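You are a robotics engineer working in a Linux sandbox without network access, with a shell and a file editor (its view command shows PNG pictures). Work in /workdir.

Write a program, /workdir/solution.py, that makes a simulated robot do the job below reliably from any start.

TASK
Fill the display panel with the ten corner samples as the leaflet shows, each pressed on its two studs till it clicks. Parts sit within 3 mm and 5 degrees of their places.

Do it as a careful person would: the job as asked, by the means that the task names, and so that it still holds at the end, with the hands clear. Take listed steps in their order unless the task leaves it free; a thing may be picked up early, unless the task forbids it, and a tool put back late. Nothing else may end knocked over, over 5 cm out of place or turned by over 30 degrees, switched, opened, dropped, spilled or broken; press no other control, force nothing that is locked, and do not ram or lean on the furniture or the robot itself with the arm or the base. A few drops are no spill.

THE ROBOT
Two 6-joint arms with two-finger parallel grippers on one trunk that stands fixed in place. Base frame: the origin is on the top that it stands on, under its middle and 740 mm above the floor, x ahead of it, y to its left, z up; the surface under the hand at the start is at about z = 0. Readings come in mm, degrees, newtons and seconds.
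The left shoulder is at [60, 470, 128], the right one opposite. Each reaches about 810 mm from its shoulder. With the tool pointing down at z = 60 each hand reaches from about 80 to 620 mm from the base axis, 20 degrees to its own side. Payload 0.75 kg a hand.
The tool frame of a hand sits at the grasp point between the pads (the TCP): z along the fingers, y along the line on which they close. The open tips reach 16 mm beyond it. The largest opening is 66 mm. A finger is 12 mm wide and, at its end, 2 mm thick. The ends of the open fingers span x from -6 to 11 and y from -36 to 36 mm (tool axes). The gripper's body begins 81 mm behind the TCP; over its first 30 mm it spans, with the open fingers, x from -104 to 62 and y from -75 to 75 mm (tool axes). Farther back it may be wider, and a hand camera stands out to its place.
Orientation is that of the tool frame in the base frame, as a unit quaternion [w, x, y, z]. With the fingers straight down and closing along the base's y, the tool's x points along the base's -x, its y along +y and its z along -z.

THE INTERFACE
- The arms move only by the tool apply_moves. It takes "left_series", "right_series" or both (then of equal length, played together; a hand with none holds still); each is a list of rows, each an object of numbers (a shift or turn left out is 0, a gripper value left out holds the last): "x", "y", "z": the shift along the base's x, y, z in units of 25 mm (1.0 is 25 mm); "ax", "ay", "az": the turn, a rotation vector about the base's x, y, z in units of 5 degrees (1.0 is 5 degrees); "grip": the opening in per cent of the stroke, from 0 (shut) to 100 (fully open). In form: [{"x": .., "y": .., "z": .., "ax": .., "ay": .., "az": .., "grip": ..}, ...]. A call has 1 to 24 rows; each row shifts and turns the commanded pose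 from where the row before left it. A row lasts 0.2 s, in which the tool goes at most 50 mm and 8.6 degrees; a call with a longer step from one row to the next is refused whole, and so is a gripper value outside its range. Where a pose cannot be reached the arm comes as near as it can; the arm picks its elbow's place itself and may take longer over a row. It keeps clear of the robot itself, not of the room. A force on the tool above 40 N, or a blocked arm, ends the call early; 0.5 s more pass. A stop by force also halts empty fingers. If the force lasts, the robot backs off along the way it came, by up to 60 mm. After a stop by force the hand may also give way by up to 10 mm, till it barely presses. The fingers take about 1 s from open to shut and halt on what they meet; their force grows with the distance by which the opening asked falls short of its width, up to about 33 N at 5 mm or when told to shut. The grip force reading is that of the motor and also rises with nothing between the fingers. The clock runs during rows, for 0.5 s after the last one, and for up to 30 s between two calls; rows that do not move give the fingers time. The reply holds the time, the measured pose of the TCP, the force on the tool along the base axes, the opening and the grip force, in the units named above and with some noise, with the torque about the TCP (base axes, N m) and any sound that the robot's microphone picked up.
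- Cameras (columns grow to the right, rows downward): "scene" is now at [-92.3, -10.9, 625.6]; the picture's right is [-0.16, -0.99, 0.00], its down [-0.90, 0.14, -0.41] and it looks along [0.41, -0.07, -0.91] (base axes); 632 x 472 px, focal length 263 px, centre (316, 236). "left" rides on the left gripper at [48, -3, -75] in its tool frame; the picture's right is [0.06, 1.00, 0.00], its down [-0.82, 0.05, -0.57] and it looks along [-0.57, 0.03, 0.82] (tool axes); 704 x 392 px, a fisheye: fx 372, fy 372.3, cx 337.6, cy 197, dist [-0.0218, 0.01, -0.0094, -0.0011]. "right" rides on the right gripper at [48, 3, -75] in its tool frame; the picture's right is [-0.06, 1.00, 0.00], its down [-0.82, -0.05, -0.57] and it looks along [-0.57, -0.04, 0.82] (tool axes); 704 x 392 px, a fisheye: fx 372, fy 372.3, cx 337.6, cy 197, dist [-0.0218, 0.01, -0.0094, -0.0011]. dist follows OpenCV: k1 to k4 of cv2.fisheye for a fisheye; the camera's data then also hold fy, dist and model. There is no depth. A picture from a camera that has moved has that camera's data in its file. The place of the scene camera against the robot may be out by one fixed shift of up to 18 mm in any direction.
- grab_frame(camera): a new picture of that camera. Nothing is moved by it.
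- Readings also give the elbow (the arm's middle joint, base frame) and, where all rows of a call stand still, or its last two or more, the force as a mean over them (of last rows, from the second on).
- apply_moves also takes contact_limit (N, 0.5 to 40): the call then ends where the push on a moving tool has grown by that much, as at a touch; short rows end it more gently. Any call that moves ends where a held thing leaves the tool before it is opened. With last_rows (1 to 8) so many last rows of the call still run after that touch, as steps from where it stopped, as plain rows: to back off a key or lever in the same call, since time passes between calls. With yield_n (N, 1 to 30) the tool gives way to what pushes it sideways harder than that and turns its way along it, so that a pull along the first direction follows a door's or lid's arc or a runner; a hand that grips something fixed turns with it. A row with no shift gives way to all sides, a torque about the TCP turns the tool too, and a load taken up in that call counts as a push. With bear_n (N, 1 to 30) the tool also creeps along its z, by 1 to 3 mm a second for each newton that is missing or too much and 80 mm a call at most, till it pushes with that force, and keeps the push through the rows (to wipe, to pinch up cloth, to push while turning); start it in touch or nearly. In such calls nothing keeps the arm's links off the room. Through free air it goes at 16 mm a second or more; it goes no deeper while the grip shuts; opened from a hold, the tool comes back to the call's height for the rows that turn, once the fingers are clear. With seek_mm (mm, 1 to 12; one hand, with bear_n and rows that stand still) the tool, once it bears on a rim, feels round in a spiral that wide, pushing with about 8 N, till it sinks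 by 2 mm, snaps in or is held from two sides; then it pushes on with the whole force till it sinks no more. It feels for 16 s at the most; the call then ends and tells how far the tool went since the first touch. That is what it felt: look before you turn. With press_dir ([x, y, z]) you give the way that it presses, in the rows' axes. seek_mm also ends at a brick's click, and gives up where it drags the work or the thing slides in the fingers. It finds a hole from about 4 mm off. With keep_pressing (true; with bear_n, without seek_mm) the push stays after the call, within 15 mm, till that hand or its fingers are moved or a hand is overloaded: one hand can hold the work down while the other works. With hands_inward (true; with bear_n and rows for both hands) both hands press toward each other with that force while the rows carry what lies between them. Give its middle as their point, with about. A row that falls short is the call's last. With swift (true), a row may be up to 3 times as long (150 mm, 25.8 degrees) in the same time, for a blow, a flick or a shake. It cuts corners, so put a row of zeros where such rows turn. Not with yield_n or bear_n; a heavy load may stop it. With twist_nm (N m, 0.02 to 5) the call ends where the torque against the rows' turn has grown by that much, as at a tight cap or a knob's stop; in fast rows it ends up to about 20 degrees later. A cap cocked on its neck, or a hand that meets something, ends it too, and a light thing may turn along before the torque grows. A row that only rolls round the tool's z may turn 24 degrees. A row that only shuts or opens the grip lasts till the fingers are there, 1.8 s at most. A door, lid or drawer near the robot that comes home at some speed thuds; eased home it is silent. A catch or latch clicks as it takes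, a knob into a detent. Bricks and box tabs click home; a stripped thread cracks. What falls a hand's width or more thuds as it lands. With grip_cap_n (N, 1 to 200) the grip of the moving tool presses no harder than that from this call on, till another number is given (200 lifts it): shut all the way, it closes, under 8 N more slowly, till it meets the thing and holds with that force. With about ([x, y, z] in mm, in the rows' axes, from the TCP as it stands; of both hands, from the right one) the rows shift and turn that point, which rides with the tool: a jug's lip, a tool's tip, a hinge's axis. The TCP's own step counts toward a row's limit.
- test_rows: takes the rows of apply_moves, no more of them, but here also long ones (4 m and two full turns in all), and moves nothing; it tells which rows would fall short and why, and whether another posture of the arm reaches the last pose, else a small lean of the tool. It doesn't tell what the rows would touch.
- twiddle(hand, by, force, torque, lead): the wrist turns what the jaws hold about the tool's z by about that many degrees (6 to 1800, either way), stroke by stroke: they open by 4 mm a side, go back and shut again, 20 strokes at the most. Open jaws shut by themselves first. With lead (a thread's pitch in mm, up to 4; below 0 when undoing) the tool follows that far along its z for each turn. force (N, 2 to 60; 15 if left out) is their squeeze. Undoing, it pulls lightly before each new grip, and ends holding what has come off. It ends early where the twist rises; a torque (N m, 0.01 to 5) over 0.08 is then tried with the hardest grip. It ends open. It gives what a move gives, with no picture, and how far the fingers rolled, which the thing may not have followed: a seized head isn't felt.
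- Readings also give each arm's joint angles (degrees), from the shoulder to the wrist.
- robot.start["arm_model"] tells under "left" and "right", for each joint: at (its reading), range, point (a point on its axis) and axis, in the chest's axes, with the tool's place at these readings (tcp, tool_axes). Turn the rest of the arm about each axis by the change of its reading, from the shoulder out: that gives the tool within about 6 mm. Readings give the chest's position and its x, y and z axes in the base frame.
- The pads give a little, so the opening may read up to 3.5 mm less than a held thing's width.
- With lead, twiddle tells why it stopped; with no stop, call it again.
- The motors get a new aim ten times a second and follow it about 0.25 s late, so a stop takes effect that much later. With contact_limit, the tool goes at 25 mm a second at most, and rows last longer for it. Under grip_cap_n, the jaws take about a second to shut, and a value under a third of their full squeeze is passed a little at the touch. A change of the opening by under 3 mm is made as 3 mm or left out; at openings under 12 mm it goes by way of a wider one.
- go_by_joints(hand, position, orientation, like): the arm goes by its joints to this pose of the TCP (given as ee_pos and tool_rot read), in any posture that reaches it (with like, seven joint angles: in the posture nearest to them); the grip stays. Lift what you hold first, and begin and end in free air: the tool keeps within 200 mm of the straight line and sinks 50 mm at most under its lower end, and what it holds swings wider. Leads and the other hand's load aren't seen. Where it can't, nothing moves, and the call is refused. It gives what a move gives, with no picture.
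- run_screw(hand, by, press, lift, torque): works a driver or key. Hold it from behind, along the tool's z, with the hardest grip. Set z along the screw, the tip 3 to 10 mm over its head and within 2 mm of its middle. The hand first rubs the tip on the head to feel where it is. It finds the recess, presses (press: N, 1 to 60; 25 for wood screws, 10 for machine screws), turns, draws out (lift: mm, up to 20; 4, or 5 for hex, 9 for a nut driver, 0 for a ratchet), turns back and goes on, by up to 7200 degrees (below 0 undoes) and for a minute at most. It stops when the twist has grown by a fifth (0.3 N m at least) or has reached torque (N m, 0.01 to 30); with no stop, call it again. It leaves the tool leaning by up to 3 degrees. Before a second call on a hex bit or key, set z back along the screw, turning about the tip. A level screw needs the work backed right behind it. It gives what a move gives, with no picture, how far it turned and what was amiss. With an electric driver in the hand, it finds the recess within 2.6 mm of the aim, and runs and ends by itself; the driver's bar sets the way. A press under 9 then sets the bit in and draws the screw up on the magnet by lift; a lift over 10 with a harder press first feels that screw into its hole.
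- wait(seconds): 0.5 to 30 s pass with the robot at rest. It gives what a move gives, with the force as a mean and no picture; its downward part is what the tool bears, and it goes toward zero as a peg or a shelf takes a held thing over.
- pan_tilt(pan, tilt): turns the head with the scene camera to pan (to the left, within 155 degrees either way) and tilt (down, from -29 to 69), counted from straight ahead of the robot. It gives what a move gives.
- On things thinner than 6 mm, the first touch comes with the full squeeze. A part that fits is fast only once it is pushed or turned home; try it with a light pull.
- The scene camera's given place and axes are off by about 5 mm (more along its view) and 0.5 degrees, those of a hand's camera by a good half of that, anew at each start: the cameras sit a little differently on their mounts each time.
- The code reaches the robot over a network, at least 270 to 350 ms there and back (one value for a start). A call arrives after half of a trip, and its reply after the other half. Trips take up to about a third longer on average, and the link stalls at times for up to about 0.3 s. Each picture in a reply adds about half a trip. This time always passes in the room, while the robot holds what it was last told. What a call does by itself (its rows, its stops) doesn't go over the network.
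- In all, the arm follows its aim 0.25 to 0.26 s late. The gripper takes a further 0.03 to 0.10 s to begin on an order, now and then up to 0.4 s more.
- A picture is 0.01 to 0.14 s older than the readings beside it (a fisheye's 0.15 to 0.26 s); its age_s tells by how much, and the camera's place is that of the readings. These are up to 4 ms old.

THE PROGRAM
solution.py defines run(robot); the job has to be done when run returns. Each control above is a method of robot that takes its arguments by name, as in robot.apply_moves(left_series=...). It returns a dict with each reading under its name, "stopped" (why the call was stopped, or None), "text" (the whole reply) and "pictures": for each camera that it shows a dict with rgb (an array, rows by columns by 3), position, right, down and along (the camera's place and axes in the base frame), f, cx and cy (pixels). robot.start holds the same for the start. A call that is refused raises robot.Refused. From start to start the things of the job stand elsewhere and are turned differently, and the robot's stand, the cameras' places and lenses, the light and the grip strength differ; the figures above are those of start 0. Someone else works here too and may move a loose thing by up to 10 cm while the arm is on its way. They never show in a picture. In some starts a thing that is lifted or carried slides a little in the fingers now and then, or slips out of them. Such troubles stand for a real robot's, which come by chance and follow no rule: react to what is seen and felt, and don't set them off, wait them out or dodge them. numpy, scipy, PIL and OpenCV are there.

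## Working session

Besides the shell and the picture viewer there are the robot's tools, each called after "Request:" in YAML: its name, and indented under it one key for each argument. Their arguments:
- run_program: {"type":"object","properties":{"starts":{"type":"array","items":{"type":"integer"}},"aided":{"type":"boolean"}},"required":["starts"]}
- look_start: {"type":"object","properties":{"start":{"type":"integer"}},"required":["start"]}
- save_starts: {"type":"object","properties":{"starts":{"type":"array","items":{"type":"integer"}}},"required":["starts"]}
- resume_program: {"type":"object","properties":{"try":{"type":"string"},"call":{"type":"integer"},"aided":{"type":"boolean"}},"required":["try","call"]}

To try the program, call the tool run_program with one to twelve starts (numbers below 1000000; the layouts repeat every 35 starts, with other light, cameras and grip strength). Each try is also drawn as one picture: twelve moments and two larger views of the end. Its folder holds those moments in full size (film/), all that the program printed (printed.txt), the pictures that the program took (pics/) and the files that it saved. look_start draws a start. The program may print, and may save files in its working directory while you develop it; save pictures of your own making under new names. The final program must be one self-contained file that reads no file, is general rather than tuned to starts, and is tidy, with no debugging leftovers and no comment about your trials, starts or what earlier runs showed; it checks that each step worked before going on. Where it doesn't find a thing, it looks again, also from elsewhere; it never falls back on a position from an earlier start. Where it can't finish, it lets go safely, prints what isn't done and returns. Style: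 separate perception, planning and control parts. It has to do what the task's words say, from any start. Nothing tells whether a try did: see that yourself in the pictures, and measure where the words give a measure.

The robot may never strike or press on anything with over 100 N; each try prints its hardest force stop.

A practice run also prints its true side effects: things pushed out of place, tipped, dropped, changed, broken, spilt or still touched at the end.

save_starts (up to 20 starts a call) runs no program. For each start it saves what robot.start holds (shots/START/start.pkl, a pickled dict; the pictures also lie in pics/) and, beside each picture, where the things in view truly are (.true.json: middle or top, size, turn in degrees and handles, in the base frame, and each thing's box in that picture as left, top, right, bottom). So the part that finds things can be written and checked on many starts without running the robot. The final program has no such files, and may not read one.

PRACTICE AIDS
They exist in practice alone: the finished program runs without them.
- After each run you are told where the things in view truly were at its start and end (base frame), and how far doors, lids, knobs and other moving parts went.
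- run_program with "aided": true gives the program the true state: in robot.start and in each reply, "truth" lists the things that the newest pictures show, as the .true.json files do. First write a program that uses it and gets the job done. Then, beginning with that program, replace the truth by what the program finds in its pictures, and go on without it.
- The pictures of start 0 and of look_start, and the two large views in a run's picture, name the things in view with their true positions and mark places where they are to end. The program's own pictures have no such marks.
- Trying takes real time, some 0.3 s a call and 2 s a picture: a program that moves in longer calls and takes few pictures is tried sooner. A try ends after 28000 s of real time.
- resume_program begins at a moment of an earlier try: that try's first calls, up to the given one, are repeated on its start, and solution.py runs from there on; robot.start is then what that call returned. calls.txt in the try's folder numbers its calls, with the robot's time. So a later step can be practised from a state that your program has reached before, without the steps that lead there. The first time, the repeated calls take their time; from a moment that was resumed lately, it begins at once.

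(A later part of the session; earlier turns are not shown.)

```bash
cd /workdir && cat src/b_sample.py src/b_panel.py
```

```text
# ======================================================================
# Perception: the corner samples
# ======================================================================

LEG = 76.0
HOLES = np.array([(41.1, 9.1, 0), (9.1, 41.1, 0)])
REBATE = (3.0, 5.0)


class Moulding:
    """A mitred corner sample. Its frame lies at the foot of the outer corner, x and y along the legs.

    The crown is the top of its cross-section, from the outer side to the inner, as (inward, up).
    The colour is (brightness, red over green, green over blue), as logarithms against the panel's face.
    """

    def __init__(self, crown, colour, gloss=0.3):
        self.crown, self.colour = np.array(crown, float), np.array(colour)
        self.spread = np.r_[gloss, 0.05 + 0.16 * np.abs(self.colour[1:])]
        self.width, self.height = self.crown.max(0)
        foot = self.width - REBATE[0]
        self.profile = np.vstack([(0, 0), self.crown, (self.width, REBATE[1]), (foot, REBATE[1]), (foot, 0)])
        self.sides = np.roll(self.profile, -1, 0) - self.profile
        self.normals = unit(self.sides)[:, ::-1] * (-1, 1)
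        self.creased = (self.normals * np.roll(self.normals, 1, 0)).sum(1) < np.cos(np.radians(33))
        self.middle = np.array([LEG / 4 + self.width / 3, LEG / 4 + self.width / 3, self.height / 2])
        self.pieces = self.cut_up(margin=1.2)

    def cut_up(self, margin):
        """The corners of short convex pieces that together enclose the sample, with a margin."""
        section = self.profile + margin * np.sign(self.profile - self.profile.max(0) / 2)
        cuts = np.linspace(-margin, LEG + margin, 5)
        leg = np.array([[(x, *corner) for x in ends for corner in section] for ends in zip(cuts, cuts[1:])])
        leg[..., 0] = np.maximum(leg[..., 0], leg[..., 1])
        return np.r_[leg, leg[..., [1, 0, 2]]]

    def turned(self, place, yaw):
        return place @ flat_pose(*self.middle, yaw) @ pose(-self.middle)

    def face_points(self):
        """Points along the top of both legs."""
        leg = grid(np.arange(14, LEG - 5, 4), self.width * np.array([0.3, 0.5, 0.7]), [self.height - 4])
        return np.r_[leg, leg[:, [1, 0, 2]]]

    def sole(self):
        """Points round the underside."""
        leg = grid(np.linspace(0, LEG, 20), (0, self.width - REBATE[0]), [0])
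        return np.r_[leg, leg[:, [1, 0, 2]]]

    def unlikeness(self, colours):
        """How far colours are from this sample's, in units of what light and gloss do to it."""
        return np.linalg.norm((colours - self.colour) / self.spread, axis=-1)

    def top(self, x, y):
        inward = np.minimum(x, y)
        inside = (inward >= 0) & (inward <= self.width) & (np.maximum(x, y) <= LEG)
        return np.where(inside, np.interp(inward, *self.crown.T), -99)

    def hides(self, points, eye):
        """Whether the sample lies between these points and the eye, all in its own frame."""
        path = points[:, None] + unit(eye - points)[:, None] * np.r_[1:8, 8:50:2][:, None]
        x, y, z = path.transpose(2, 0, 1)
        above_foot = z > np.where(np.minimum(x, y) > self.width - REBATE[0], REBATE[1], 0)
        return (above_foot & (z < self.top(x, y) - 0.12)).any(1)

    def leg_edges(self, eye, spacing):
        """The edges of the leg along x that face the eye: points, tangents, and whether they outline it."""
        facing = ((eye[1:] - self.profile) * self.normals).sum(1) > 0
        outlines = facing != np.roll(facing, 1)
        edges = []
        for (inward, up), outline, shown in zip(self.profile, outlines, outlines | facing & self.creased):
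            if shown:
                edges += [(x, inward, up, spacing / 3, 0, 0, outline) for x in np.arange(inward + 2, LEG - 1, spacing)]
        end_shown = eye[0] > LEG
        for corner, side, shown in zip(self.profile, self.sides, facing):
            count = int(np.linalg.norm(side) / spacing * 1.6 + 0.6)
            for share in (np.arange(count) + 0.5) / max(count, 1):
                (inward, up), (across, rise) = corner + share * side, side / count / 3
                if shown or end_shown:
                    edges.append((LEG, inward, up, 0, across, rise, shown != end_shown))
                if shown and inward == 0 and eye[0] > 0:
                    edges.append((0, 0, up, 0, 0, rise, True))
        return np.array(edges).reshape(-1, 7)

    def edges(self, eye, spacing):
        """The edges that show from an eye: points, tangents and weights."""
        edges = np.vstack([self.leg_edges(eye, spacing), self.leg_edges(eye[[1, 0, 2]], spacing)[:, [1, 0, 2, 4, 3, 5, 6]]])
        edges = edges[~self.hides(edges[:, :3], eye)]
        return edges[:, :3], edges[:, 3:6], 0.5 + 0.5 * edges[:, 6]


def flat_crown(width, height):
    return [(0, height - 1), (1, height), (width - 1, height), (width, height - 1)]


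def round_crown(width, height):
    shares = np.array([0, 0.075, 0.15, 0.25, 0.37, 0.5, 0.63, 0.75, 0.85, 0.925, 1])
    return np.c_[width * shares, height * (0.69 + 0.31 * np.sin(np.pi * shares).clip(0) ** 0.56)]


def stepped_crown(width, height):
    return np.array([(0, 1), (0.335, 1), (0.335, 0.88), (0.66, 0.88), (0.66, 0.755), (1, 0.755)]) * (width, height)


def scooped_crown(width, height):
    return np.array([(0, 0.91), (0.08, 1), (0.25, 0.98), (0.295, 0.92), (0.365, 0.835), (0.53, 0.75), (0.7, 0.725),
                     (0.815, 0.74), (0.9, 0.78), (1, 0.72)]) * (width, height)


MOULDINGS = {
    "blue": Moulding(stepped_crown(21, 18.6), (-0.71, -0.48, -0.66)),
    "gold": Moulding(scooped_crown(23, 20), (-0.61, 0.23, 0.77)),
    "silver": Moulding(round_crown(19, 17.2), (-0.25, -0.10, -0.11), gloss=0.5),
    "black": Moulding(flat_crown(18, 18), (-1.25, -0.04, -0.13), gloss=0.4),
    "brown": Moulding(scooped_crown(23, 20), (-0.67, 0.2, 0.02)),
    "red": Moulding(round_crown(20, 18), (-0.64, 0.96, -0.01)),
    "pink": Moulding(flat_crown(18, 17), (0.23, 0.26, -0.23)),
    "white": Moulding(stepped_crown(22, 18), (0.31, -0.05, -0.08)),
    "orange": Moulding(round_crown(21, 18), (-0.35, 0.48, 0.71)),
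    "green": Moulding(scooped_crown(20, 18), (-0.65, -0.6, 0.31)),
}


class SampleView:
    """Finds a sample, lying or held, in one picture of a hand's camera."""

    REACHES = (6, 4, 2.5, 2)

    def __init__(self, picture, moulding):
        self.picture, self.moulding = picture, moulding
        self.edges = EdgeView(picture, spacing=2.5, shrink=2, blur=2.6)
        self.fit = None

    def keep_best(self, starts, covariance):
        fits = [self.edges.fit(self.moulding, start, covariance(start), self.REACHES) for start in starts]
        self.fit = max(fits + [self.fit] * bool(self.fit), key=lambda fit: fit.support * min(fit.count, 70))

    def found(self, least):
        return self.fit.support > least and self.fit.count > 45

    def lying(self, camera, guess, reach, turn, rests):
        """The sample's place near a guess, or None. rests(place) gives the ways that it may rest there."""
        back, moulding = invert(camera), self.moulding

        def covariance(placed):
            sway = (1.2, 0.7, 0.7) if tilt_of(camera @ placed) < 0.5 else (2.5, 3, 3)
            return spread_about(pose(moulding.middle), (3, 3, *sway, 3))

        for reach, turn, count in ((reach, turn, 5), (4, 3, 3)):
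            poses = [back @ moulding.turned(rest, yaw) for rest in rests(guess) for yaw in span(turn, 3)]
            shifts = grid(span(reach, 2), span(reach, 2), [0]) @ back[:3, :3].T
            self.keep_best([placed for _, placed in self.edges.search(moulding, poses, shifts, count)], covariance)
            guess = camera @ self.fit.placed
        return guess if self.found(0.6) else None

    def held(self, mount, hold):
        """A held sample's pose in the camera's frame, or None. Hold is the tool's last pose in its frame."""
        tool, pads = invert(mount), pose((0, 0, 10))
        covariance = spread_about(hold @ pads, (4, 1.5, 4, 1.5, 4, 1.0))
        for reach, turn, least in ((3, 3, 0.85), (12, 15, 0.65), (21, 39, 0.65)):
            poses = [tool @ pads @ pose(turn=(0, pitch, 0)) @ invert(hold @ pads) for pitch in span(turn, 1.5)]
            shifts = grid(span(reach, 1 + reach / 20), span(1.5, 1.5), span(reach * 0.8, 1.5)) @ tool[:3, :3].T
            starts = self.edges.search(self.moulding, poses, shifts, 3 if reach < 5 else 7)
            self.keep_best([placed for _, placed in starts], lambda _: covariance)
            if self.found(least):
                return self.fit.placed
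        return None

    def has_own_colour(self, white):
        points = transform(self.fit.placed, self.moulding.face_points())
        colour = np.median(self.picture.colours(points[self.picture.shows(points)]), 0) - white
        nearest = min(other.unlikeness(colour) for other in MOULDINGS.values())
        return self.moulding.unlikeness(colour) < min(nearest + 1, 4.5)


# ======================================================================
# Perception: the panel
# ======================================================================

PANEL_HALF = np.array([152.5, 135.0])
PANEL_FACE_HALF = np.array([146.7, 129.5])
PANEL_TOP, STUD_HEIGHT = 25.0, 6.0
ROW_PITCH, COLUMN_OFFSET, FIRST_STUDS, STUD_OFFSET, MARK_AHEAD = 50.0, 64.0, 91.9, 22.63, 37.4


def stud_middle(row, column):
    """The point between a place's two studs, in the panel's frame. Column 1 is the left, -1 the right."""
    return np.array([FIRST_STUDS - ROW_PITCH * row, COLUMN_OFFSET * column, 0.0])


def panel_pattern():
    """Points and tangents of the printed chevrons and of the face's border, and the studs."""
    middles = [stud_middle(row, column) for row in range(5) for column in (1, -1)]
    arms = unit(np.array([[-1.0, 1, 0], [-1, -1, 0]]))
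    marks = np.array([(middle + (MARK_AHEAD, 0, 0) + way * arm, 1.5 * arm)
                      for middle in middles for arm in arms for way in np.linspace(4, 70, 12)])
    studs = np.array([middle + (0, side * STUD_OFFSET, 1.9) for middle in middles for side in (1, -1)])
    border = []
    for (x, y), s, t in product((PANEL_FACE_HALF, PANEL_HALF), (1, -1), span(0.96, 0.08)):
        border += [((t * x, s * y, 0), (2, 0, 0))] + [((s * x, t * y, 0), (0, 2, 0))] * bool(s < 0 or abs(t) > 0.65)
    return marks, studs, np.array(border, float)


MARKS, STUDS, BORDER = panel_pattern()


class SeatedSamples:
    """The edges that the samples on the panel show to an eye, in the panel's frame."""

    def __init__(self, seated, eye):
        points, tangents, weights = np.zeros((0, 3)), np.zeros((0, 3)), np.zeros(0)
        for moulding, seat in seated:
            own, along, sure = moulding.edges(transform(invert(seat), eye), 5.0)
            own, shown = transform(seat, own), sure > 0
            for other, place in seated:
                if other is not moulding:
                    shown &= ~other.hides(transform(invert(place), own), transform(invert(place), eye))
            points, weights = np.r_[points, own[shown]], np.r_[weights, sure[shown]]
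            tangents = np.r_[tangents, along[shown] @ seat[:3, :3].T]
        self.points, self.tangents, self.weights = points, tangents, weights

    def edges(self, eye, spacing):
        return self.points, self.tangents, self.weights


class PanelView:
    """Finds the panel in one picture, near an expected pose, by its pattern and the samples seated on it."""

    def __init__(self, picture, expected, seated=()):
        self.whole, self.expected = picture, expected
        self.samples = SeatedSamples(seated, invert(expected)[:3, 3])
        self.picture = picture = picture.without([(moulding, expected @ seat) for moulding, seat in seated])
        around = np.log(cv2.medianBlur(picture.rgb, 9).astype(np.float32).mean(2) + 10)
        self.ridges = np.maximum(around - picture.tone.mean(2), 0)
        around = np.log(cv2.medianBlur(picture.rgb, 31).astype(np.float32) + 10)
        brass = ((picture.tone - around) @ np.float32([1, 0, -1]) > 0.22) & (picture.clear > 0)
        brass = ndimage.binary_fill_holes(cv2.morphologyEx(brass.astype(np.uint8), cv2.MORPH_CLOSE, np.ones((3, 3))))
        _, _, stats, middles = cv2.connectedComponentsWithStats(brass.astype(np.uint8))
        width, height, area = stats[:, 2:5].T
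        round_ones = (area > 12) & (area < 600) & (area > 0.55 * width * height)
        whole = look_up(cv2.erode(picture.clear, np.ones((15, 15))), middles) > 0.99
        self.blobs = middles[round_ones & whole & (np.maximum(width, height) < 2.2 * np.minimum(width, height))]

    def visible(self, placed, points):
        return self.picture.shows(transform(placed, points))

    def face_colour(self):
        points = transform(self.expected, grid(span(140, 7), span(125, 7), [0]))
        return np.median(self.picture.colours(points[self.picture.shows(points)]), 0)

    def match(self, placed, reach):
        picture = self.picture
        points, tangents = MARKS[self.visible(placed, MARKS[:, 0])].transpose(1, 0, 2)
        pixels, normals, offsets, cuts = cross_sections(picture, self.ridges * picture.clear, placed, points, tangents, reach)
        offset, height = nearest_peaks(cuts, offsets, 0.045)
        matches = Matches(points, pixels + normals * offset[:, None], normals, 1.0 * (height > 0))
        points, tangents = BORDER[self.visible(placed, BORDER[:, 0])].transpose(1, 0, 2)
        border = match_edges(picture, placed, points, tangents, reach)
        border.weights *= 0.3
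        matches += border
        shown = self.whole.shows(transform(placed, self.samples.points))
        outlines = match_edges(picture, placed, self.samples.points[shown], self.samples.tangents[shown], reach)
        outlines.weights *= 0.4 * self.samples.weights[shown]
        matches += outlines
        studs = STUDS[self.visible(placed, STUDS)]
        if len(studs) and len(self.blobs):
            gaps = np.linalg.norm(picture.project(transform(placed, studs))[:, None] - self.blobs, axis=2)
            for axis in np.eye(2):
                matches += Matches(studs, self.blobs[gaps.argmin(1)], np.tile(axis, (len(studs), 1)),
                                   0.5 * (gaps.min(1) < reach + 1))
        return matches

    def search(self, reach, turn, count):
        """The poses, within a reach and a turn of the expected one, at which the panel fits best."""
        picture, placed = self.picture, self.expected
        step, scale = 1.5 if reach < 12 else 2.0, picture.focal[0] / np.linalg.norm(placed[:3, 3])
        blur = max(0.8 * step * scale, 0.8)
        lines = cv2.GaussianBlur(np.minimum(self.ridges, 0.12) * picture.clear, (0, 0), blur)
        edges = EdgeView(self.whole, spacing=5.0, shrink=1 + (blur > 2), blur=blur)
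        studs = np.zeros_like(lines)
        for blob in self.blobs.round().astype(int).tolist():
            cv2.circle(studs, blob, int(2 * scale + 1), 0.15, -1)
        shifts, found = grid(span(reach, step), span(reach, step), span(min(reach / 3, 10), 5)), []
        moves = shifts @ placed[:3, :3].T
        for yaw in span(turn, 0.75 * step):
            turned, scores = placed @ flat_pose(0, 0, 0, yaw), 0
            for image, pattern in ((lines, MARKS[1::3, 0]), (studs, STUDS)):
                points = transform(turned, pattern) + moves[:, None]
                scores += look_up(image, picture.project(points.astype(np.float32))).sum(1)
            if len(self.samples.points):
                scores += 0.03 * self.samples.weights.sum() * edges.scores(self.samples, turned, moves)
            found += [(scores[index], placed @ flat_pose(*shifts[index], yaw)) for index in np.argsort(-scores)[:30]]
        best = []
        for _, start in sorted(found, key=lambda pair: -pair[0]):
            if all(np.linalg.norm((start - other)[:3, 3]) > 2.5 * step for other in best):
                best.append(start)
        return best[:count]

    def fit(self, covariance):
        """The panel's pose in the camera's frame, searched as widely as it is uncertain."""
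        spread = np.sqrt(np.diag(covariance))
        starts = [self.expected] + self.search(min(3 * spread[:2].max(), 36), min(3 * spread[5], 9), 2)
        return max((fit_pose(self.picture, self.match, start, self.expected, 4 * covariance, (10, 8, 5, 3, 2.5))
                    for start in starts), key=lambda fit: fit.support * fit.count)


class Calibration:
    """A Kalman filter over the errors of both arms and the panel's place, fed with panel pictures.

    An arm's errors are joint offsets, joint flex under its own weight, a small part that changes
    from posture to posture, and the camera's seat on the hand.
    """

    OFFSET, FLEX, WANDER, SEAT = slice(0, 6), slice(6, 12), slice(12, 18), slice(18, 24)
    SPREAD = np.r_[[2.0] * 6, [1.0] * 6, [0.04] * 6, 2, 2, 4, [0.35] * 3]
    BLOCK = {"left": slice(0, 24), "right": slice(24, 48)}
    PANEL = slice(48, 51)

    def __init__(self, linkages, mounts):
        self.linkages, self.mounts = linkages, mounts
        self.state = np.zeros(51)
        self.covariance = np.diag(np.r_[self.SPREAD, self.SPREAD, 1, 1, 1] ** 2)
        self.last_joints = {side: np.zeros(6) for side in linkages}

    def joint_errors(self, side, joints, state=None):
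        own = (self.state if state is None else state)[self.BLOCK[side]]
        return own[self.OFFSET] + own[self.FLEX] * self.linkages[side].loads(joints) + own[self.WANDER]

    def true_tool(self, side, read, state=None):
        joints = self.linkages[side].joints(read)
        return self.linkages[side].tool(joints + self.joint_errors(side, joints, state))

    def read_joints(self, side, tool):
        """The joint readings at which the tool truly has this pose."""
        true = self.linkages[side].joints(tool)
        joints = true - self.joint_errors(side, true)
        joints = true - self.joint_errors(side, joints)
        joints[5] = (joints[5] + 180) % 360 - 180
        return joints

    def read_tool(self, side, tool):
        return self.linkages[side].tool(self.read_joints(side, tool))

    def mount(self, side, state=None):
        """The camera's pose in the tool's frame."""
        own = (self.state if state is None else state)[self.BLOCK[side]]
        return self.mounts[side] @ step_pose(own[self.SEAT])

    def camera(self, side, picture, state=None):
        """The true pose of the hand camera that took a picture."""
        read = picture.camera @ invert(self.mounts[side])
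        return self.true_tool(side, read, state) @ self.mount(side, state)

    def panel(self, state=None):
        x, y, yaw = (self.state if state is None else state)[self.PANEL]
        return flat_pose(x, y, PANEL_TOP, yaw)

    def place_panel(self, place, shift, turn):
        """Start afresh about the panel: it is at this pose, give or take a shift and a turn."""
        self.state[self.PANEL] = *place[:2, 3], yaw_of(place)
        self.covariance[self.PANEL] = self.covariance[:, self.PANEL] = 0
        self.doubt_panel(shift, turn)

    def doubt_panel(self, shift, turn):
        self.covariance[self.PANEL, self.PANEL] += np.diag([shift, shift, turn]) ** 2

    def forget_posture(self, side, joints):
        """What was learnt in one posture fades with the way that the joints have gone since."""
        kept = np.exp(-np.linalg.norm(joints - self.last_joints[side]) / 30)
        own = np.arange(51)[self.BLOCK[side]][self.WANDER]
        self.state[own] *= kept
        self.covariance[own] *= kept
        self.covariance[:, own] *= kept
        self.covariance[own, own] += (1 - kept ** 2) * self.SPREAD[self.WANDER] ** 2
        self.last_joints[side] = joints

    def slopes(self, predicted, placed, state):
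        """How a pose that the state predicts changes with the state, in steps from this pose."""
        return jacobian(lambda values: step_of(invert(placed) @ predicted(values)), state)

    def update(self, predicted, placed, noise):
        """Take in a pose that was measured with this noise; predicted(state) is the same pose by the state."""
        state = self.state
        for _ in range(3):
            slopes = self.slopes(predicted, placed, state)
            gain = self.covariance @ slopes.T @ np.linalg.inv(slopes @ self.covariance @ slopes.T + noise)
            state = self.state - gain @ (step_of(invert(placed) @ predicted(state)) + slopes @ (self.state - state))
        kept = np.eye(51) - gain @ slopes
        self.state, self.covariance = state, kept @ self.covariance @ kept.T + gain @ noise @ gain.T

    def observe_fingers(self, side, picture, opening):
        """Learn the camera's seat on the hand from where the open fingertips show."""
        def predicted(state):
            return invert(self.mount(side, state))

        view, tips = EdgeView(picture, spacing=1.0, shrink=2, blur=2.6), Fingertips(opening)
        (_, start), = view.search(tips, [predicted(self.state)], grid(span(7, 1), span(7, 1), span(13, 1.5)))
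        fit = view.fit(tips, start, spread_about(invert(start), (3, 3, 3, 0.1, 0.1, 0.3)), (5, 3, 2))
        if fit.support > 0.8:
            self.update(predicted, fit.placed, np.diag([0.5, 0.5, 0.8, 90, 90, 90]) ** 2)

    def observe(self, side, picture, seated=(), in_free_air=lambda placed: True):
        """Fit the panel in a hand camera's picture; None if it isn't there.

        A hand that touches something is bent out of its pose, so only pictures in free air are learnt from.
        """
        def predicted(state):
            return invert(self.camera(side, picture, state)) @ self.panel(state)

        self.forget_posture(side, self.linkages[side].joints(picture.camera @ invert(self.mounts[side])))
        expected = predicted(self.state)
        slopes = self.slopes(predicted, expected, self.state)
        doubt = slopes @ self.covariance @ slopes.T
        slack = doubt + np.diag([2.0, 2.0, 1.5, 0.15, 0.15, 0.5]) ** 2
        fit = PanelView(picture, expected, seated).fit(slack)
        noise = np.linalg.inv(fit.information + 1e-4 * np.eye(6))
        surprise = step_of(invert(expected) @ fit.placed)
        if fit.count < 12 or fit.support < 0.5 or surprise @ np.linalg.solve(slack + 4 * noise, surprise) > 25:
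            return None
        if in_free_air(fit.placed):
            if surprise @ np.linalg.solve(doubt + 4 * noise, surprise) > 25:
                self.doubt_panel(2, 0.4)
            self.update(predicted, fit.placed, noise)
        return fit
```

```bash
cd /workdir && cat src/b_survey.py src/c_planning.py
```

```text
# ======================================================================
# Perception: the table, from the head's camera
# ======================================================================

BOARD_HALF, BOARD_TOP = np.array([165.0, 430.0]), 9.0
CELL, CORNER_MIDDLE = 3.0, 26.0


class Survey:
    """Finds the panel, the board and the loose samples in a picture of the head's camera."""

    def __init__(self, picture):
        self.picture = picture
        self.edges = EdgeView(picture, spacing=5.0, shrink=1, blur=1.3)

    def search(self, model, camera, place, reach, turn, count=1):
        """A model's best poses in the camera's frame, within a reach and a turn of a level place."""
        back = invert(camera)
        poses = [back @ place @ flat_pose(0, 0, 0, yaw) for yaw in span(turn, 2.5)]
        shifts = grid(span(reach, 7), span(reach, 7), [0]) @ back[:3, :3].T
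        return [placed for _, placed in self.edges.search(model, poses, shifts, count)]

    def panel(self, camera, seated=()):
        """The panel's pose in the camera's frame, or None."""
        spread = np.diag([4, 4, 6, 0.2, 0.2, 1]) ** 2
        starts = self.search(Slab(PANEL_HALF, 5.7), camera, flat_pose(360, 0, PANEL_TOP, 0), 160, 30, 2)
        fit = max((PanelView(self.picture, start, seated).fit(spread) for start in starts), key=lambda fit: fit.support)
        return fit.placed if fit.support > 0.5 else None

    def board(self, camera, panel):
        """The board's pose, looked for round the panel that lies on it."""
        start, = self.search(Slab(BOARD_HALF, 8), camera, raised(panel, BOARD_TOP - PANEL_TOP), 110, 30)
        fit = self.edges.fit(Slab(BOARD_HALF, 8), start, np.diag([6, 6, 0.1, 0.01, 0.01, 2]) ** 2, (4, 2))
        found = camera @ fit.placed
        return flat_pose(*found[:2, 3], BOARD_TOP, yaw_of(found))

    def likenesses(self, points, white, names):
        """For a map of points: how much more each is like a sample than like the ground round it."""
        colours = (self.picture.colours(points) - white).astype(np.float32)
        scale = np.float32([60, 120, 120])
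        ground = (cv2.medianBlur(np.clip(colours * scale + 128, 0, 255).astype(np.uint8), 31) - np.float32(128)) / scale
        other = 0.08 + 4 * np.exp(-(((colours - ground) / np.float32([0.1, 0.025, 0.035])) ** 2).sum(2) / 2)
        for name in names:
            like = np.exp(-MOULDINGS[name].unlikeness(colours) ** 2 / 2)
            yield name, (like / (like + other)).astype(np.float32)

    @staticmethod
    def corner_peaks(likeness, free, count):
        """The cells and yaws at which a map looks most like two legs with nothing alike round them."""
        inside = np.array([(10, 10), (30, 10), (48, 10), (66, 10), (10, 30), (10, 48), (10, 66)])
        around = np.array([(45, -18), (-18, 45), (42, 42), (70, 38), (38, 70), (95, 10), (10, 95)])
        pad, (rows, columns) = 30, likeness.shape
        padded, yaws, scores = np.pad(cv2.GaussianBlur(likeness, (0, 0), 1.3), pad), np.arange(0, 360, 15), []
        for yaw in yaws:
            offsets = (np.r_[inside, around] - CORNER_MIDDLE) @ flat_pose(0, 0, 0, -yaw)[:2, :2] / CELL + pad
            values = np.array([padded[a:a + rows, b:b + columns] for a, b in np.round(offsets).astype(int)])
            legs, ring = values[:len(inside)], values[len(inside):]
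            scores.append(0.7 * (legs.mean(0) - ring.mean(0)) + 0.3 * (legs.min(0) - ring.max(0)))
        best, turn = np.max(scores, 0) * free, np.argmax(scores, 0)
        cells = np.argwhere((best == ndimage.maximum_filter(best, 7)) & (best > max(0.06, 0.3 * best.max())))
        cells = cells[np.argsort(-best[tuple(cells.T)])[:count]]
        return [(best[tuple(cell)], tuple(cell), yaws[turn[tuple(cell)]]) for cell in cells]

    def samples(self, camera, board, white, names, is_free):
        """Where these samples may lie: (merit, name, place), the surest first."""
        back = invert(camera)
        xs, ys = np.arange(-360, 260, CELL), span(600, CELL)
        cells = grid(xs, ys, [9]).reshape(len(xs), len(ys), 3)
        free = is_free(transform(board, cells).reshape(-1, 3)).reshape(cells.shape[:2])
        shifts, found = grid(span(12, 2), span(12, 2), [0]) @ back[:3, :3].T, []
        for name, likeness in self.likenesses(transform(back @ board, cells), white, names):
            moulding = MOULDINGS[name]
            for shape, cell, yaw in self.corner_peaks(likeness, free, 12):
                place = board @ flat_pose(*cells[cell][:2], 0, yaw) @ pose((-CORNER_MIDDLE, -CORNER_MIDDLE, 0))
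                poses = [back @ moulding.turned(place, turn) for turn in span(12, 6)]
                (edges, placed), = self.edges.search(moulding, poses, shifts)
                colour = np.median(self.picture.colours(transform(placed, moulding.face_points())), 0) - white
                found.append((edges + 0.3 * shape - 0.03 * moulding.unlikeness(colour), name, camera @ placed))
        return sorted(found, key=lambda sighting: -sighting[0])


# ======================================================================
# Planning
# ======================================================================

# The leaflet's steps in their order: sample, row from the far end, column (1 left, -1 right).
LEAFLET = [("blue", 0, -1), ("gold", 0, 1), ("silver", 1, -1), ("black", 1, 1), ("brown", 2, -1),
           ("red", 2, 1), ("pink", 3, -1), ("white", 3, 1), ("orange", 4, -1), ("green", 4, 1)]

STROKE = 66.0
TIP = 16.5
DETOUR = 30.0
TIP_GAP = 5.0
PRESS_OPENING = 2 * STUD_OFFSET - 3
DOWN = pose(turn=(0, 180, 0))


@dataclass
class Sample:
    name: str
    row: int
    column: int
    place: np.ndarray = None
    seated: bool = False
    held: bool = False
    ruled_out: list = field(default_factory=list)

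    @property
    def moulding(self):
        return MOULDINGS[self.name]

    @property
    def seat(self):
        """Where the sample belongs, in the panel's frame."""
        return flat_pose(*stud_middle(self.row, self.column), 135) @ pose(-HOLES.mean(0))


class Solids:
    """Boxes with rounded upright edges, to keep clear of."""

    def __init__(self):
        self.backs, self.halves, self.radii = [], [], []

    def add(self, place, low, high, radius=0.0):
        low, high = np.array(low, float), np.array(high, float)
        self.backs.append(invert(place @ pose((low + high) / 2)))
        self.halves.append((high - low) / 2)
        self.radii.append(radius)

    def add_sample(self, moulding, place):
        self.add(place, (0, 0, 0), (LEG, moulding.width, moulding.height))
        self.add(place, (0, 0, 0), (moulding.width, LEG, moulding.height))

    def heights(self, points):
        """The top of the highest solid over each point."""
        backs, halves = np.array(self.backs), np.array(self.halves)
        local = points @ backs[:, :3, :3].transpose(0, 2, 1) + backs[:, None, :3, 3]
        inside = (np.abs(local[..., :2]) <= halves[:, None, :2]).all(2)
        return np.where(inside, points[:, 2] + halves[:, 2:] - local[..., 2], 0).max(0)

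    def distances(self, points):
        """From each point to the nearest solid; below zero inside one."""
        backs = np.array(self.backs)
        out = np.abs(points @ backs[:, :3, :3].transpose(0, 2, 1) + backs[:, None, :3, 3]) - np.array(self.halves)[:, None]
        level = np.linalg.norm(np.maximum(out[..., :2], 0), axis=2) + np.minimum(out[..., :2].max(2), 0)
        level -= np.array(self.radii)[:, None]
        up = out[..., 2]
        return (np.hypot(np.maximum(level, 0), np.maximum(up, 0)) + np.minimum(np.maximum(level, up), 0)).min(0)


def hand_spheres(opening):
    """The hand as spheres (x, y, z, radius) in the tool's frame; the radii include a safe gap."""
    spheres = []
    for side, behind in product((1, -1), (0, 5, 10, 16, 24, 34, 46, 60, 76)):
        thickness = 2 + 0.4 * behind
        for x, y in product((-6, 0, 6 + min(behind / 6, 5)), (0, thickness)):
            spheres.append((x, side * (opening / 2 + y), TIP - behind, 1.5 + behind / 12))
    spheres += [(x, y, z, 12) for x, y, z in grid((-25, 25), span(75, 25), (-85, -120))]
    spheres += [(x, y, z, 12) for x, y, z in grid((-100, -75, 58), (-20, 20), (-85, -120))]
    return np.array(spheres)


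def laden_spheres(moulding, hold):
    """The hand and the sample in it."""
    leg = grid(np.linspace(0, LEG, 7), (0, moulding.width), (0, moulding.height))
    points = transform(invert(hold), np.r_[leg, leg[:, [1, 0, 2]]])
    return np.r_[hand_spheres(moulding.width), np.c_[points, np.full(len(points), 3)]]


def gap_between(first, second):
    """The least level distance between the middles of two samples' legs, given their places."""
    leg = grid(np.arange(10, LEG, 8), [10], [9])
    first, second = (transform(place, np.r_[leg, leg[:, [1, 0, 2]]])[:, :2] for place in (first, second))
    return np.linalg.norm(first[:, None] - second, axis=2).min()


@dataclass
class Grasp:
    """Which arm holds a sample, and the tool's pose in the sample's frame."""
    side: str
    hold: np.ndarray
    cost: float


def holds(moulding):
    """Ways to pinch a leg across its width: the tool's pose in the sample's frame, and a cost.

    A flipped hand has its camera over the leg's end, where it sees less of the other leg.
    """
    ways = [(0, lean) for lean in (0, 10, 20, 28)] + [(14, 0), (14, 15), (0, -12)]
    for leg, flipped, (out, lean) in product((0, 1), (False, True), ways):
        along = out + (42 if flipped else moulding.width + 15)
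        tips = np.array([along, moulding.width / 2, TIP_GAP + 6 * np.sin(np.radians(abs(lean)))])
        upright = flat_pose(*(tips[[1, 0, 2]] if leg else tips), 90 * leg)
        hold = upright @ pose(turn=(0, lean, 0)) @ pose(turn=(0, 0, 180 * flipped)) @ DOWN @ pose((0, 0, -TIP))
        yield hold, 2.0 * flipped + (lean / 14) ** 2 + out / 3 + 2.0 * (lean < 0)


class Planner:
    """Chooses grasps and routes, in true poses, that the arms reach and that touch nothing."""

    CARRY = 14.0

    def __init__(self, calibration, samples):
        self.calibration, self.samples = calibration, samples
        self.board = None

    def room(self):
        """The zones round the board where things stand, and the robot's own feet."""
        solids, board = Solids(), self.board
        (x, y), far = BOARD_HALF, 900
        solids.add(board, (-far, -far, -50), (far, -y - 158, far))
        solids.add(board, (-55, y + 15, -50), (far, far, 81))
        solids.add(board, (-30, y + 40, -50), (far, far, 105))
        solids.add(board @ pose((x + 17, 0, 0), (0, 25, 0)), (0, -255, -50), (100, 305, 300))
        solids.add(np.eye(4), (0, 0, 0), (0, 0, far), 45)
        for linkage in self.calibration.linkages.values():
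            foot = pose((*linkage.shoulder[:2], 0))
            solids.add(foot, (-60, -60, 0), (52, 60, 20), 55)
            solids.add(foot, (0, 0, 0), (0, 0, 140), 72)
        return solids

    def solids(self, without=None, with_room=True):
        """The table, the board, the panel and the samples."""
        solids, panel = self.room() if with_room else Solids(), self.calibration.panel()
        solids.add(np.eye(4), (-900, -900, -50), (900, 900, 0))
        solids.add(self.board, (*-BOARD_HALF, -50), (*BOARD_HALF, 0))
        solids.add(panel, (*-PANEL_HALF, -50), (*PANEL_HALF, 0))
        for sample in self.samples:
            if sample is not without and not sample.held and (sample.seated or sample.place is not None):
                solids.add_sample(sample.moulding, panel @ sample.seat if sample.seated else sample.place)
        return solids

    def rests(self, sample, place):
        """The ways in which a sample may rest on what is under it, at about this place."""
        moulding, ground, found = sample.moulding, self.solids(sample, with_room=False), []
        level = flat_pose(*transform(place, moulding.middle)[:2], 0, yaw_of(place))
        sole = moulding.sole() - moulding.middle * (1, 1, 0)
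        for shift in ((0, 0, 0), (8, 0, 0), (-8, 0, 0), (0, 8, 0), (0, -8, 0)):
            heights = ground.heights(transform(level, sole + shift))
            plane = linprog((0, 0, 1), -np.c_[sole[:, :2], np.ones(len(sole))], -heights, bounds=(None, None)).x
            if all(np.abs((plane - other) * (20, 20, 1)).max() > 1.5 for other in found):
                found.append(plane)
        return [level @ pose((0, 0, z), np.degrees(np.arctan([along_y, -along_x, 0]))) @ pose(-moulding.middle * (1, 1, 0))
                for along_x, along_y, z in found]

    def assign(self, sightings):
        """Give each loose sample the surest sighting that no other sample has taken."""
        loose = {sample.name: sample for sample in self.samples if not sample.seated}
        taken = [self.calibration.panel() @ sample.seat for sample in self.samples if sample.seated]
        for sample in loose.values():
            sample.place = None
        for _, name, place in sightings:
            sample = loose[name]
            doubted = any(np.abs(step_of(invert(other) @ place)).max() < 14 for other in sample.ruled_out)
            if sample.place is None and not doubted and all(gap_between(place, other) > 15 for other in taken):
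                sample.place = self.rests(sample, place)[0]
                taken.append(place)

    def clearance(self, solids, side, tool, spheres):
        """The least gap that the arm and these spheres, which ride with the tool, leave.

        It is counted in mm at the fingertips, and in coarser units farther back, where the safe gap is wider.
        """
        linkage = self.calibration.linkages[side]
        joints = linkage.joints(tool)
        _, points, _ = linkage.chain(joints)
        corner = transform(pose(linkage.shoulder, (0, 0, joints[0])) @ pose(turn=(0, joints[1], 0)), (0, 0, 300))
        centres = np.vstack([transform(tool, spheres[:, :3]), corner, points[2], points[4]])
        radii = np.r_[spheres[:, 3], 58, 58, 58]
        return ((solids.distances(centres) - radii) / np.clip(radii / 3, 1, 4)).min()

    def margin(self, side, *tools):
        linkage = self.calibration.linkages[side]
        return min(linkage.margin(self.calibration.read_joints(side, tool)) for tool in tools)

    def carry_height(self):
        """How high a carried sample's underside goes."""
        tops = [sample.moulding.height for sample in self.samples if sample.seated]
        return PANEL_TOP + max(tops, default=STUD_HEIGHT) + self.CARRY

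    @staticmethod
    def viewpoint(tool):
        """Where the hand's camera sees the sample that the tool is to take."""
        return raised(tool @ pose((15, 0, 0)), 50)

    def stand_cost(self, solids, side, tool, opening, *also):
        """How tight it is to stand at a pose and above it; infinite where it can't be done."""
        margin = self.margin(side, tool, *also)
        if margin < 3:
            return np.inf
        gap = min(self.clearance(solids, side, where, hand_spheres(opening)) for where in (tool, *also))
        return np.inf if gap < -1.5 else 3 * max(0, 1 - margin / 14) ** 2 + 2 * max(0, 1 - gap / 2)

    def taking_cost(self, solids, sample, side, tool):
        return self.stand_cost(solids, side, tool, sample.moulding.width + 14, raised(tool, 25), self.viewpoint(tool))

    def leaving_cost(self, solids, sample, side, tool):
        return self.stand_cost(solids, side, tool, sample.moulding.width + 5, raised(tool, 36))

    def grasps(self, sample, place):
        """The grasps that take a sample at a place, best first. One that can't seat it counts as a detour."""
        solids, seat, found = self.solids(sample), self.calibration.panel() @ sample.seat, []
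        for side, (hold, cost) in product(self.calibration.linkages, holds(sample.moulding)):
            cost += self.taking_cost(solids, sample, side, place @ hold)
            if np.isfinite(cost):
                found.append(Grasp(side, hold, cost + min(self.leaving_cost(solids, sample, side, seat @ hold), DETOUR)))
        return sorted(found, key=lambda grasp: grasp.cost)

    def can_seat(self, sample, side, hold):
        seat = raised(self.calibration.panel() @ sample.seat, 3)
        return np.isfinite(self.leaving_cost(self.solids(sample), sample, side, seat @ hold))

    def pressing_pose(self, sample, rolls):
        """The arm and pose with which a fingertip rests on the sample over each stud. Rolls: each arm's last joint."""
        middle = self.calibration.panel() @ pose(stud_middle(sample.row, sample.column) + (2, 0, sample.moulding.height))
        solids, found = self.solids(sample), []
        for side, yaw in product(rolls, (0, 180)):
            tool = middle @ flat_pose(0, 0, 0, yaw) @ DOWN @ pose((-3, 0, -TIP))
            roll = abs(self.calibration.read_joints(side, tool)[5] - rolls[side])
            reach = np.linalg.norm(tool[:3, 3] - self.calibration.linkages[side].shoulder)
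            found.append((self.stand_cost(solids, side, raised(tool, 8), PRESS_OPENING) + roll / 180 + reach / 40, side, tool))
        return min(found, key=lambda option: option[0])[1:]

    def spare_place(self, sample, side, hold):
        """A free place on the board where a held sample can be put down and then be taken to its seat.

        Failing that, the place from which it was taken.
        """
        solids, moulding, places = self.solids(sample), sample.moulding, []
        for x, y, yaw in grid(span(105, 35), np.r_[220:400:35, -220:-400:-35], span(165, 15)):
            place = self.board @ flat_pose(x, y, 0, 135 + yaw) @ pose(-moulding.middle * (1, 1, 0))
            places.append((abs(yaw) / 3 + abs(y) / 10 + abs(x) / 10 + 30 * (y * sample.column < 0), place))
        for _, place in sorted(places, key=lambda pair: pair[0]):
            rim = transform(place, moulding.sole()[::7])
            if solids.heights(rim).min() < BOARD_TOP - 1 or solids.distances(rim + (0, 0, 16)).min() < 15.5:
                continue
            if self.leaving_cost(solids, sample, side, raised(place, 3) @ hold) < 3:
                if any(grasp.cost < 6 for grasp in self.grasps(sample, place)):
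                    return place
        return self.rests(sample, sample.place)[0]

    def route(self, side, start, goal, spheres, least_height):
        """Poses that lead from start to goal: up, across, if need be by way of the open board, and down."""
        linkage, solids = self.calibration.linkages[side], self.solids()
        hub = transform(self.board, (-20, 220 * np.sign(linkage.shoulder[1]), 0))
        best, widest = None, -np.inf
        for extra, share in product((0, 30, 70), (None, 0.5, 0.0, 1.0)):
            ends = [raised(end, max(0, least_height + extra - end[2, 3])) for end in (start, goal)]
            stops = list(ends)
            if share is not None:
                first, last = (self.calibration.read_joints(side, end) for end in ends)
                stops.insert(1, self.over_hub(side, first + share * (last - first), (*hub[:2], least_height + extra)))
            gap = min(self.leg_clearance(solids, side, a, b, spheres) for a, b in zip(stops, stops[1:]))
            if gap > widest + 0.5 or best is None:
                best, widest = stops, gap
            if gap > 2:
                break
        return best + [goal]

    def over_hub(self, side, joints, position):
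        """An upright tool at a position, with its roll joint as in this posture."""
        linkage = self.calibration.linkages[side]
        upright = linkage.joints(frame(DOWN[:3, :3], position))
        return self.calibration.true_tool(side, linkage.tool(np.r_[upright[:5], joints[5]]))

    def leg_clearance(self, solids, side, start, goal, spheres):
        linkage = self.calibration.linkages[side]
        first, last = (self.calibration.read_joints(side, end) for end in (start, goal))
        gap = np.inf
        for read in linkage.between(first, last, 12, 30):
            if linkage.margin(linkage.joints(read)) < -4:
                return -99
            gap = min(gap, self.clearance(solids, side, self.calibration.true_tool(side, read), spheres))
        return gap
```

```bash
cd /workdir && cat src/d_control.py
```

```text
# ======================================================================
# Control
# ======================================================================

class Setback(Exception):
    """A step did not work out."""


class Link:
    """Passes calls to the robot, hands the readings to both arms and listens for clicks."""

    def __init__(self, robot):
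        self.robot, self.clicks = robot, 0
        self.arms = {side: Arm(self, side, robot.start) for side in ("left", "right")}

    def call(self, name, **arguments):
        try:
            reply = getattr(self.robot, name)(**arguments)
        except self.robot.Refused as refusal:
            raise Setback(f"{name} was refused: {refusal}") from None
        self.clicks += any(word in str(reply.get("heard", "")) for word in ("snap", "click"))
        if "t" in reply:
            for arm in self.arms.values():
                arm.absorb(reply)
        return reply

    def picture(self, camera):
        return Picture(self.call("grab_frame", camera=camera)["pictures"][camera])


class Arm:
    """Moves one arm in read poses, making up for the sag and friction of its joints."""

    ROW_SHIFT, ROW_TURN, ROWS = 45.0, 8.2, 24
    FRICTION = np.array([0.15, 0.55, 0.30, 0.25, 0.22, 0.25])
    NEAR = np.array([0.04, 0.08, 0.08, 0.10, 0.10, 0.15])
    SAG = np.array([0.0, -0.8, -1.2, 0.0, 0.0, 0.0])
    GIVE = np.array([0.13, 0.13, 0.13, 0.5, 0.5, 0.5])

    def __init__(self, link, side, start):
        self.link, self.side = link, side
        self.linkage = Linkage(start["arm_model"][side], np.array(start["chest position"]))
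        self.bias = np.zeros(6)
        self.absorb(start)
        self.lose_step()

    def absorb(self, reply):
        """Keep this arm's readings from a reply."""
        w, x, y, z = reply[self.side + "_tool_rot"]
        self.read = frame(Rotation.from_quat([x, y, z, w]).as_matrix(), reply[self.side + "_ee_pos"])
        self.joints = self.linkage.joints(self.read)
        self.force = np.array(reply.get(self.side + "_mean force", reply[self.side + "_contact_force"]))
        self.width = reply[self.side + "_width"]
        self.stopped = reply["stopped"]
        if not self.stopped and self.side + " hand out of reach" in reply["text"]:
            self.stopped = "the pose is out of reach"
        if self.stopped:
            self.lose_step()

    def lose_step(self):
        """The robot's commanded pose is no longer known exactly."""
        self.command, self.in_step = self.resting(), False

    def resting(self):
        """The command that just holds the arm where it is."""
        return self.linkage.tool(self.joints + self.sag(self.joints))

    def sag(self, joints):
        return self.SAG * self.linkage.loads(joints) + self.bias

    @staticmethod
    def row(start, goal, count):
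        """One of so many equal rows from start to goal."""
        values = np.r_[(goal - start)[:3, 3] / 25, step_of(goal @ invert(start))[3:] / 5] / count
        return dict(zip(("x", "y", "z", "ax", "ay", "az"), values.tolist()))

    def rows(self, start, goal, pace):
        shift, turn = np.linalg.norm((goal - start)[:3, 3]), np.linalg.norm(step_of(goal @ invert(start))[3:])
        count = int(max(1, np.ceil(shift / pace), np.ceil(turn / self.ROW_TURN)))
        return [self.row(start, goal, count) for _ in range(count)]

    def send(self, commands=(), opening=None, rest=0, pace=ROW_SHIFT, **options):
        """Lead the command through these poses; False if the robot stopped on the way."""
        rows = []
        for goal in commands:
            rows += self.rows(self.command, goal, pace)
            self.command = goal
        rows += [{} for _ in range(rest)]
        if opening is not None:
            rows = rows or [{}]
            rows[0]["grip"] = float(np.clip(100 * opening / STROKE, 0, 100))
        for first in range(0, len(rows), self.ROWS):
            self.link.call("apply_moves", **{self.side + "_series": rows[first:first + self.ROWS]}, **options)
            if self.stopped:
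                break
        if "bear_n" in options:
            self.lose_step()
        return not self.stopped

    def resync(self):
        """In free air, make the robot's commanded pose a known one again."""
        self.bias = np.zeros(6)
        goal = self.resting()
        x, y, z, w = Rotation.from_matrix(goal[:3, :3]).as_quat().tolist()
        like = np.insert(self.joints * self.linkage.signs, 2, 0).tolist()
        with suppress(Setback):
            self.link.call("go_by_joints", hand=self.side, position=goal[:3, 3].tolist(), orientation=[w, x, y, z], like=like)
            self.command, self.in_step = goal, not self.stopped

    def aim(self, joints, start):
        """The command that brings the joints from start to these angles."""
        way = np.clip((joints - start) / self.NEAR / 3, -1, 1)
        return joints + self.sag(joints) + self.FRICTION * way

    def learn(self, before):
        """After a free move, see how far the joints rest from their commands."""
        lag = self.linkage.joints(self.command) - self.joints - self.sag(self.joints)
        moved = self.joints - before
        friction = np.where(np.abs(moved) > 3 * self.NEAR, self.FRICTION * np.sign(moved),
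                            np.clip(lag, -self.FRICTION, self.FRICTION))
        self.bias = np.clip(self.bias + 0.6 * (lag - friction), -1.2, 1.2)

    def travel(self, goals, opening=None, rest=1, pace=ROW_SHIFT):
        """Go through read poses in straight lines, turning the way that the joints allow."""
        commands, start, first = [], self.joints, self.linkage.joints(self.command)
        self.bias *= np.exp(-np.abs(self.linkage.joints(goals[-1]) - start).max() / 60)
        for goal in goals:
            before, joints = start, self.linkage.joints(goal)
            last = self.aim(joints, start)
            commands += self.linkage.between(first, last, 24, 135)
            start, first = joints, last
        arrived = self.send(commands, opening, rest, pace)
        if arrived:
            self.learn(before)
        return arrived

    def settle(self, goal, across=1.0, up=2.0, tries=4):
        """Correct until the read pose is this near to the goal."""
        for _ in range(tries):
            shift = (goal - self.read)[:3, 3]
            turn = np.linalg.norm(step_of(goal @ invert(self.read))[3:])
            if np.hypot(*shift[:2]) < across and abs(shift[2]) < up and turn < 0.8:
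                break
            if not self.travel([goal]):
                return False
        return True

    def reaches(self, goals):
        """Whether the robot can follow these read poses, without moving it."""
        rows, last = [], self.command
        for goal in goals:
            joints = self.linkage.joints(goal)
            for between in self.linkage.between(self.linkage.joints(last), joints + self.sag(joints), 45, 300):
                rows, last = rows + [self.row(last, between, 1)], between
        try:
            return "fall short" not in self.link.call("test_rows", **{self.side + "_series": rows})["text"]
        except Setback:
            return True

    def pushing(self, joints, force):
        """The command with which the arm, held at these angles, exerts this force."""
        torques = self.linkage.torques(joints, force)
        return self.linkage.tool(joints + self.sag(joints) + self.GIVE * torques
                                 + self.FRICTION * np.clip(torques, -1, 1))


class Hand:
    """An arm and its camera, moved in true poses. A move that is stopped raises a Setback."""

    def __init__(self, arm, planner):
        self.arm, self.side, self.planner, self.calibration = arm, arm.side, planner, planner.calibration
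        self.outward = np.sign(arm.linkage.shoulder[1])
        self.sample = self.in_view = self.white = None
        self.parked = False

    @property
    def hold(self):
        """The tool's pose in the frame of the held sample, which is in_view in the camera's frame."""
        return invert(self.calibration.mount(self.side) @ self.in_view)

    @property
    def tool(self):
        return self.calibration.true_tool(self.side, self.arm.read)

    def read(self, tool):
        return self.calibration.read_tool(self.side, tool)

    def check(self, arrived):
        self.parked = False
        if not arrived:
            raise Setback(f"the {self.side} hand was stopped: {self.arm.stopped}")

    def look(self):
        picture = self.arm.link.picture(self.side)
        picture.cover_fingers(self.calibration.mount(self.side), self.arm.width + 0.8 * bool(self.sample))
        return picture

    def route(self, goal, height):
        spheres = laden_spheres(self.sample.moulding, self.hold) if self.sample else hand_spheres(STROKE)
        return [self.read(stop) for stop in self.planner.route(self.side, self.tool, goal, spheres, height)]

    def go(self, goal, height=95.0, opening=None):
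        """Travel to a pose, crossing at this height or above."""
        if not self.arm.in_step:
            self.arm.resync()
        self.check(self.arm.travel(self.route(goal, height), opening, rest=2))

    def move(self, goal, **options):
        self.check(self.arm.travel([self.read(goal)], **options))

    def settle(self, goal, across, up, tries):
        self.check(self.arm.settle(self.read(goal), across, up, tries))

    def push(self, goal, force, pace=8.0):
        """Lean downward with this force on what holds the tool up at this pose."""
        joints = self.calibration.read_joints(self.side, goal)
        self.check(self.arm.send([self.arm.pushing(joints, (0, 0, -force))], rest=1, pace=pace))

    def press(self, goal, most, give=np.inf):
        """Press harder and harder, till it clicks, the push is this hard, or the tool has sunk this far."""
        clicks, height = self.arm.link.clicks, self.arm.read[2, 3]
        for force in range(18, 70, 6):
            self.push(goal, force)
            if self.arm.link.clicks > clicks or self.arm.force[2] > most or height - self.arm.read[2, 3] > give:
                break

    def ease_off(self):
        self.arm.send([self.arm.resting()], rest=1, pace=15)

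    def grip(self, sample):
        """Shut the fingers on a sample at its place."""
        self.check(self.arm.send(opening=0))
        if not sample.moulding.width - 3.5 < self.arm.width < sample.moulding.width + 1.5:
            raise Setback("the fingers missed it")
        self.sample, sample.held = sample, True
        self.in_view = invert(self.tool @ self.calibration.mount(self.side)) @ sample.place

    def forget_sample(self):
        if self.sample:
            self.sample.held, self.sample = False, None

    def rise(self, height, opening=None):
        """Go straight up, out of any contact."""
        arm, top = self.arm, self.arm.read[2, 3] + height
        self.parked = False
        for _ in range(3):
            if arm.in_step:
                arm.travel([raised(arm.read, top - arm.read[2, 3])], opening, pace=20)
            else:
                arm.send([raised(arm.command, top - arm.read[2, 3] + 8)], opening, pace=20)
            if arm.read[2, 3] > top - 10:
                break
        if not arm.in_step:
            arm.resync()

    def release(self, wider=0):
        """Let go and rise, opening no wider than close neighbours allow."""
        opening = self.arm.width + 6 + wider
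        self.ease_off()
        self.arm.send(opening=opening)
        self.forget_sample()
        self.rise(40, opening=opening + 4)

    def park(self):
        """Get out of the way of the other arm and of the head's camera; a held sample stays low."""
        if self.parked:
            return
        if self.sample:
            height = self.planner.carry_height() + self.hold[2, 3]
            self.go(frame(self.tool[:3, :3], transform(self.planner.board, (0, 280 * self.outward, height))), height)
        else:
            self.go(shifted(DOWN, (300, 400 * self.outward, 230)), opening=STROKE)
        self.parked = True
```

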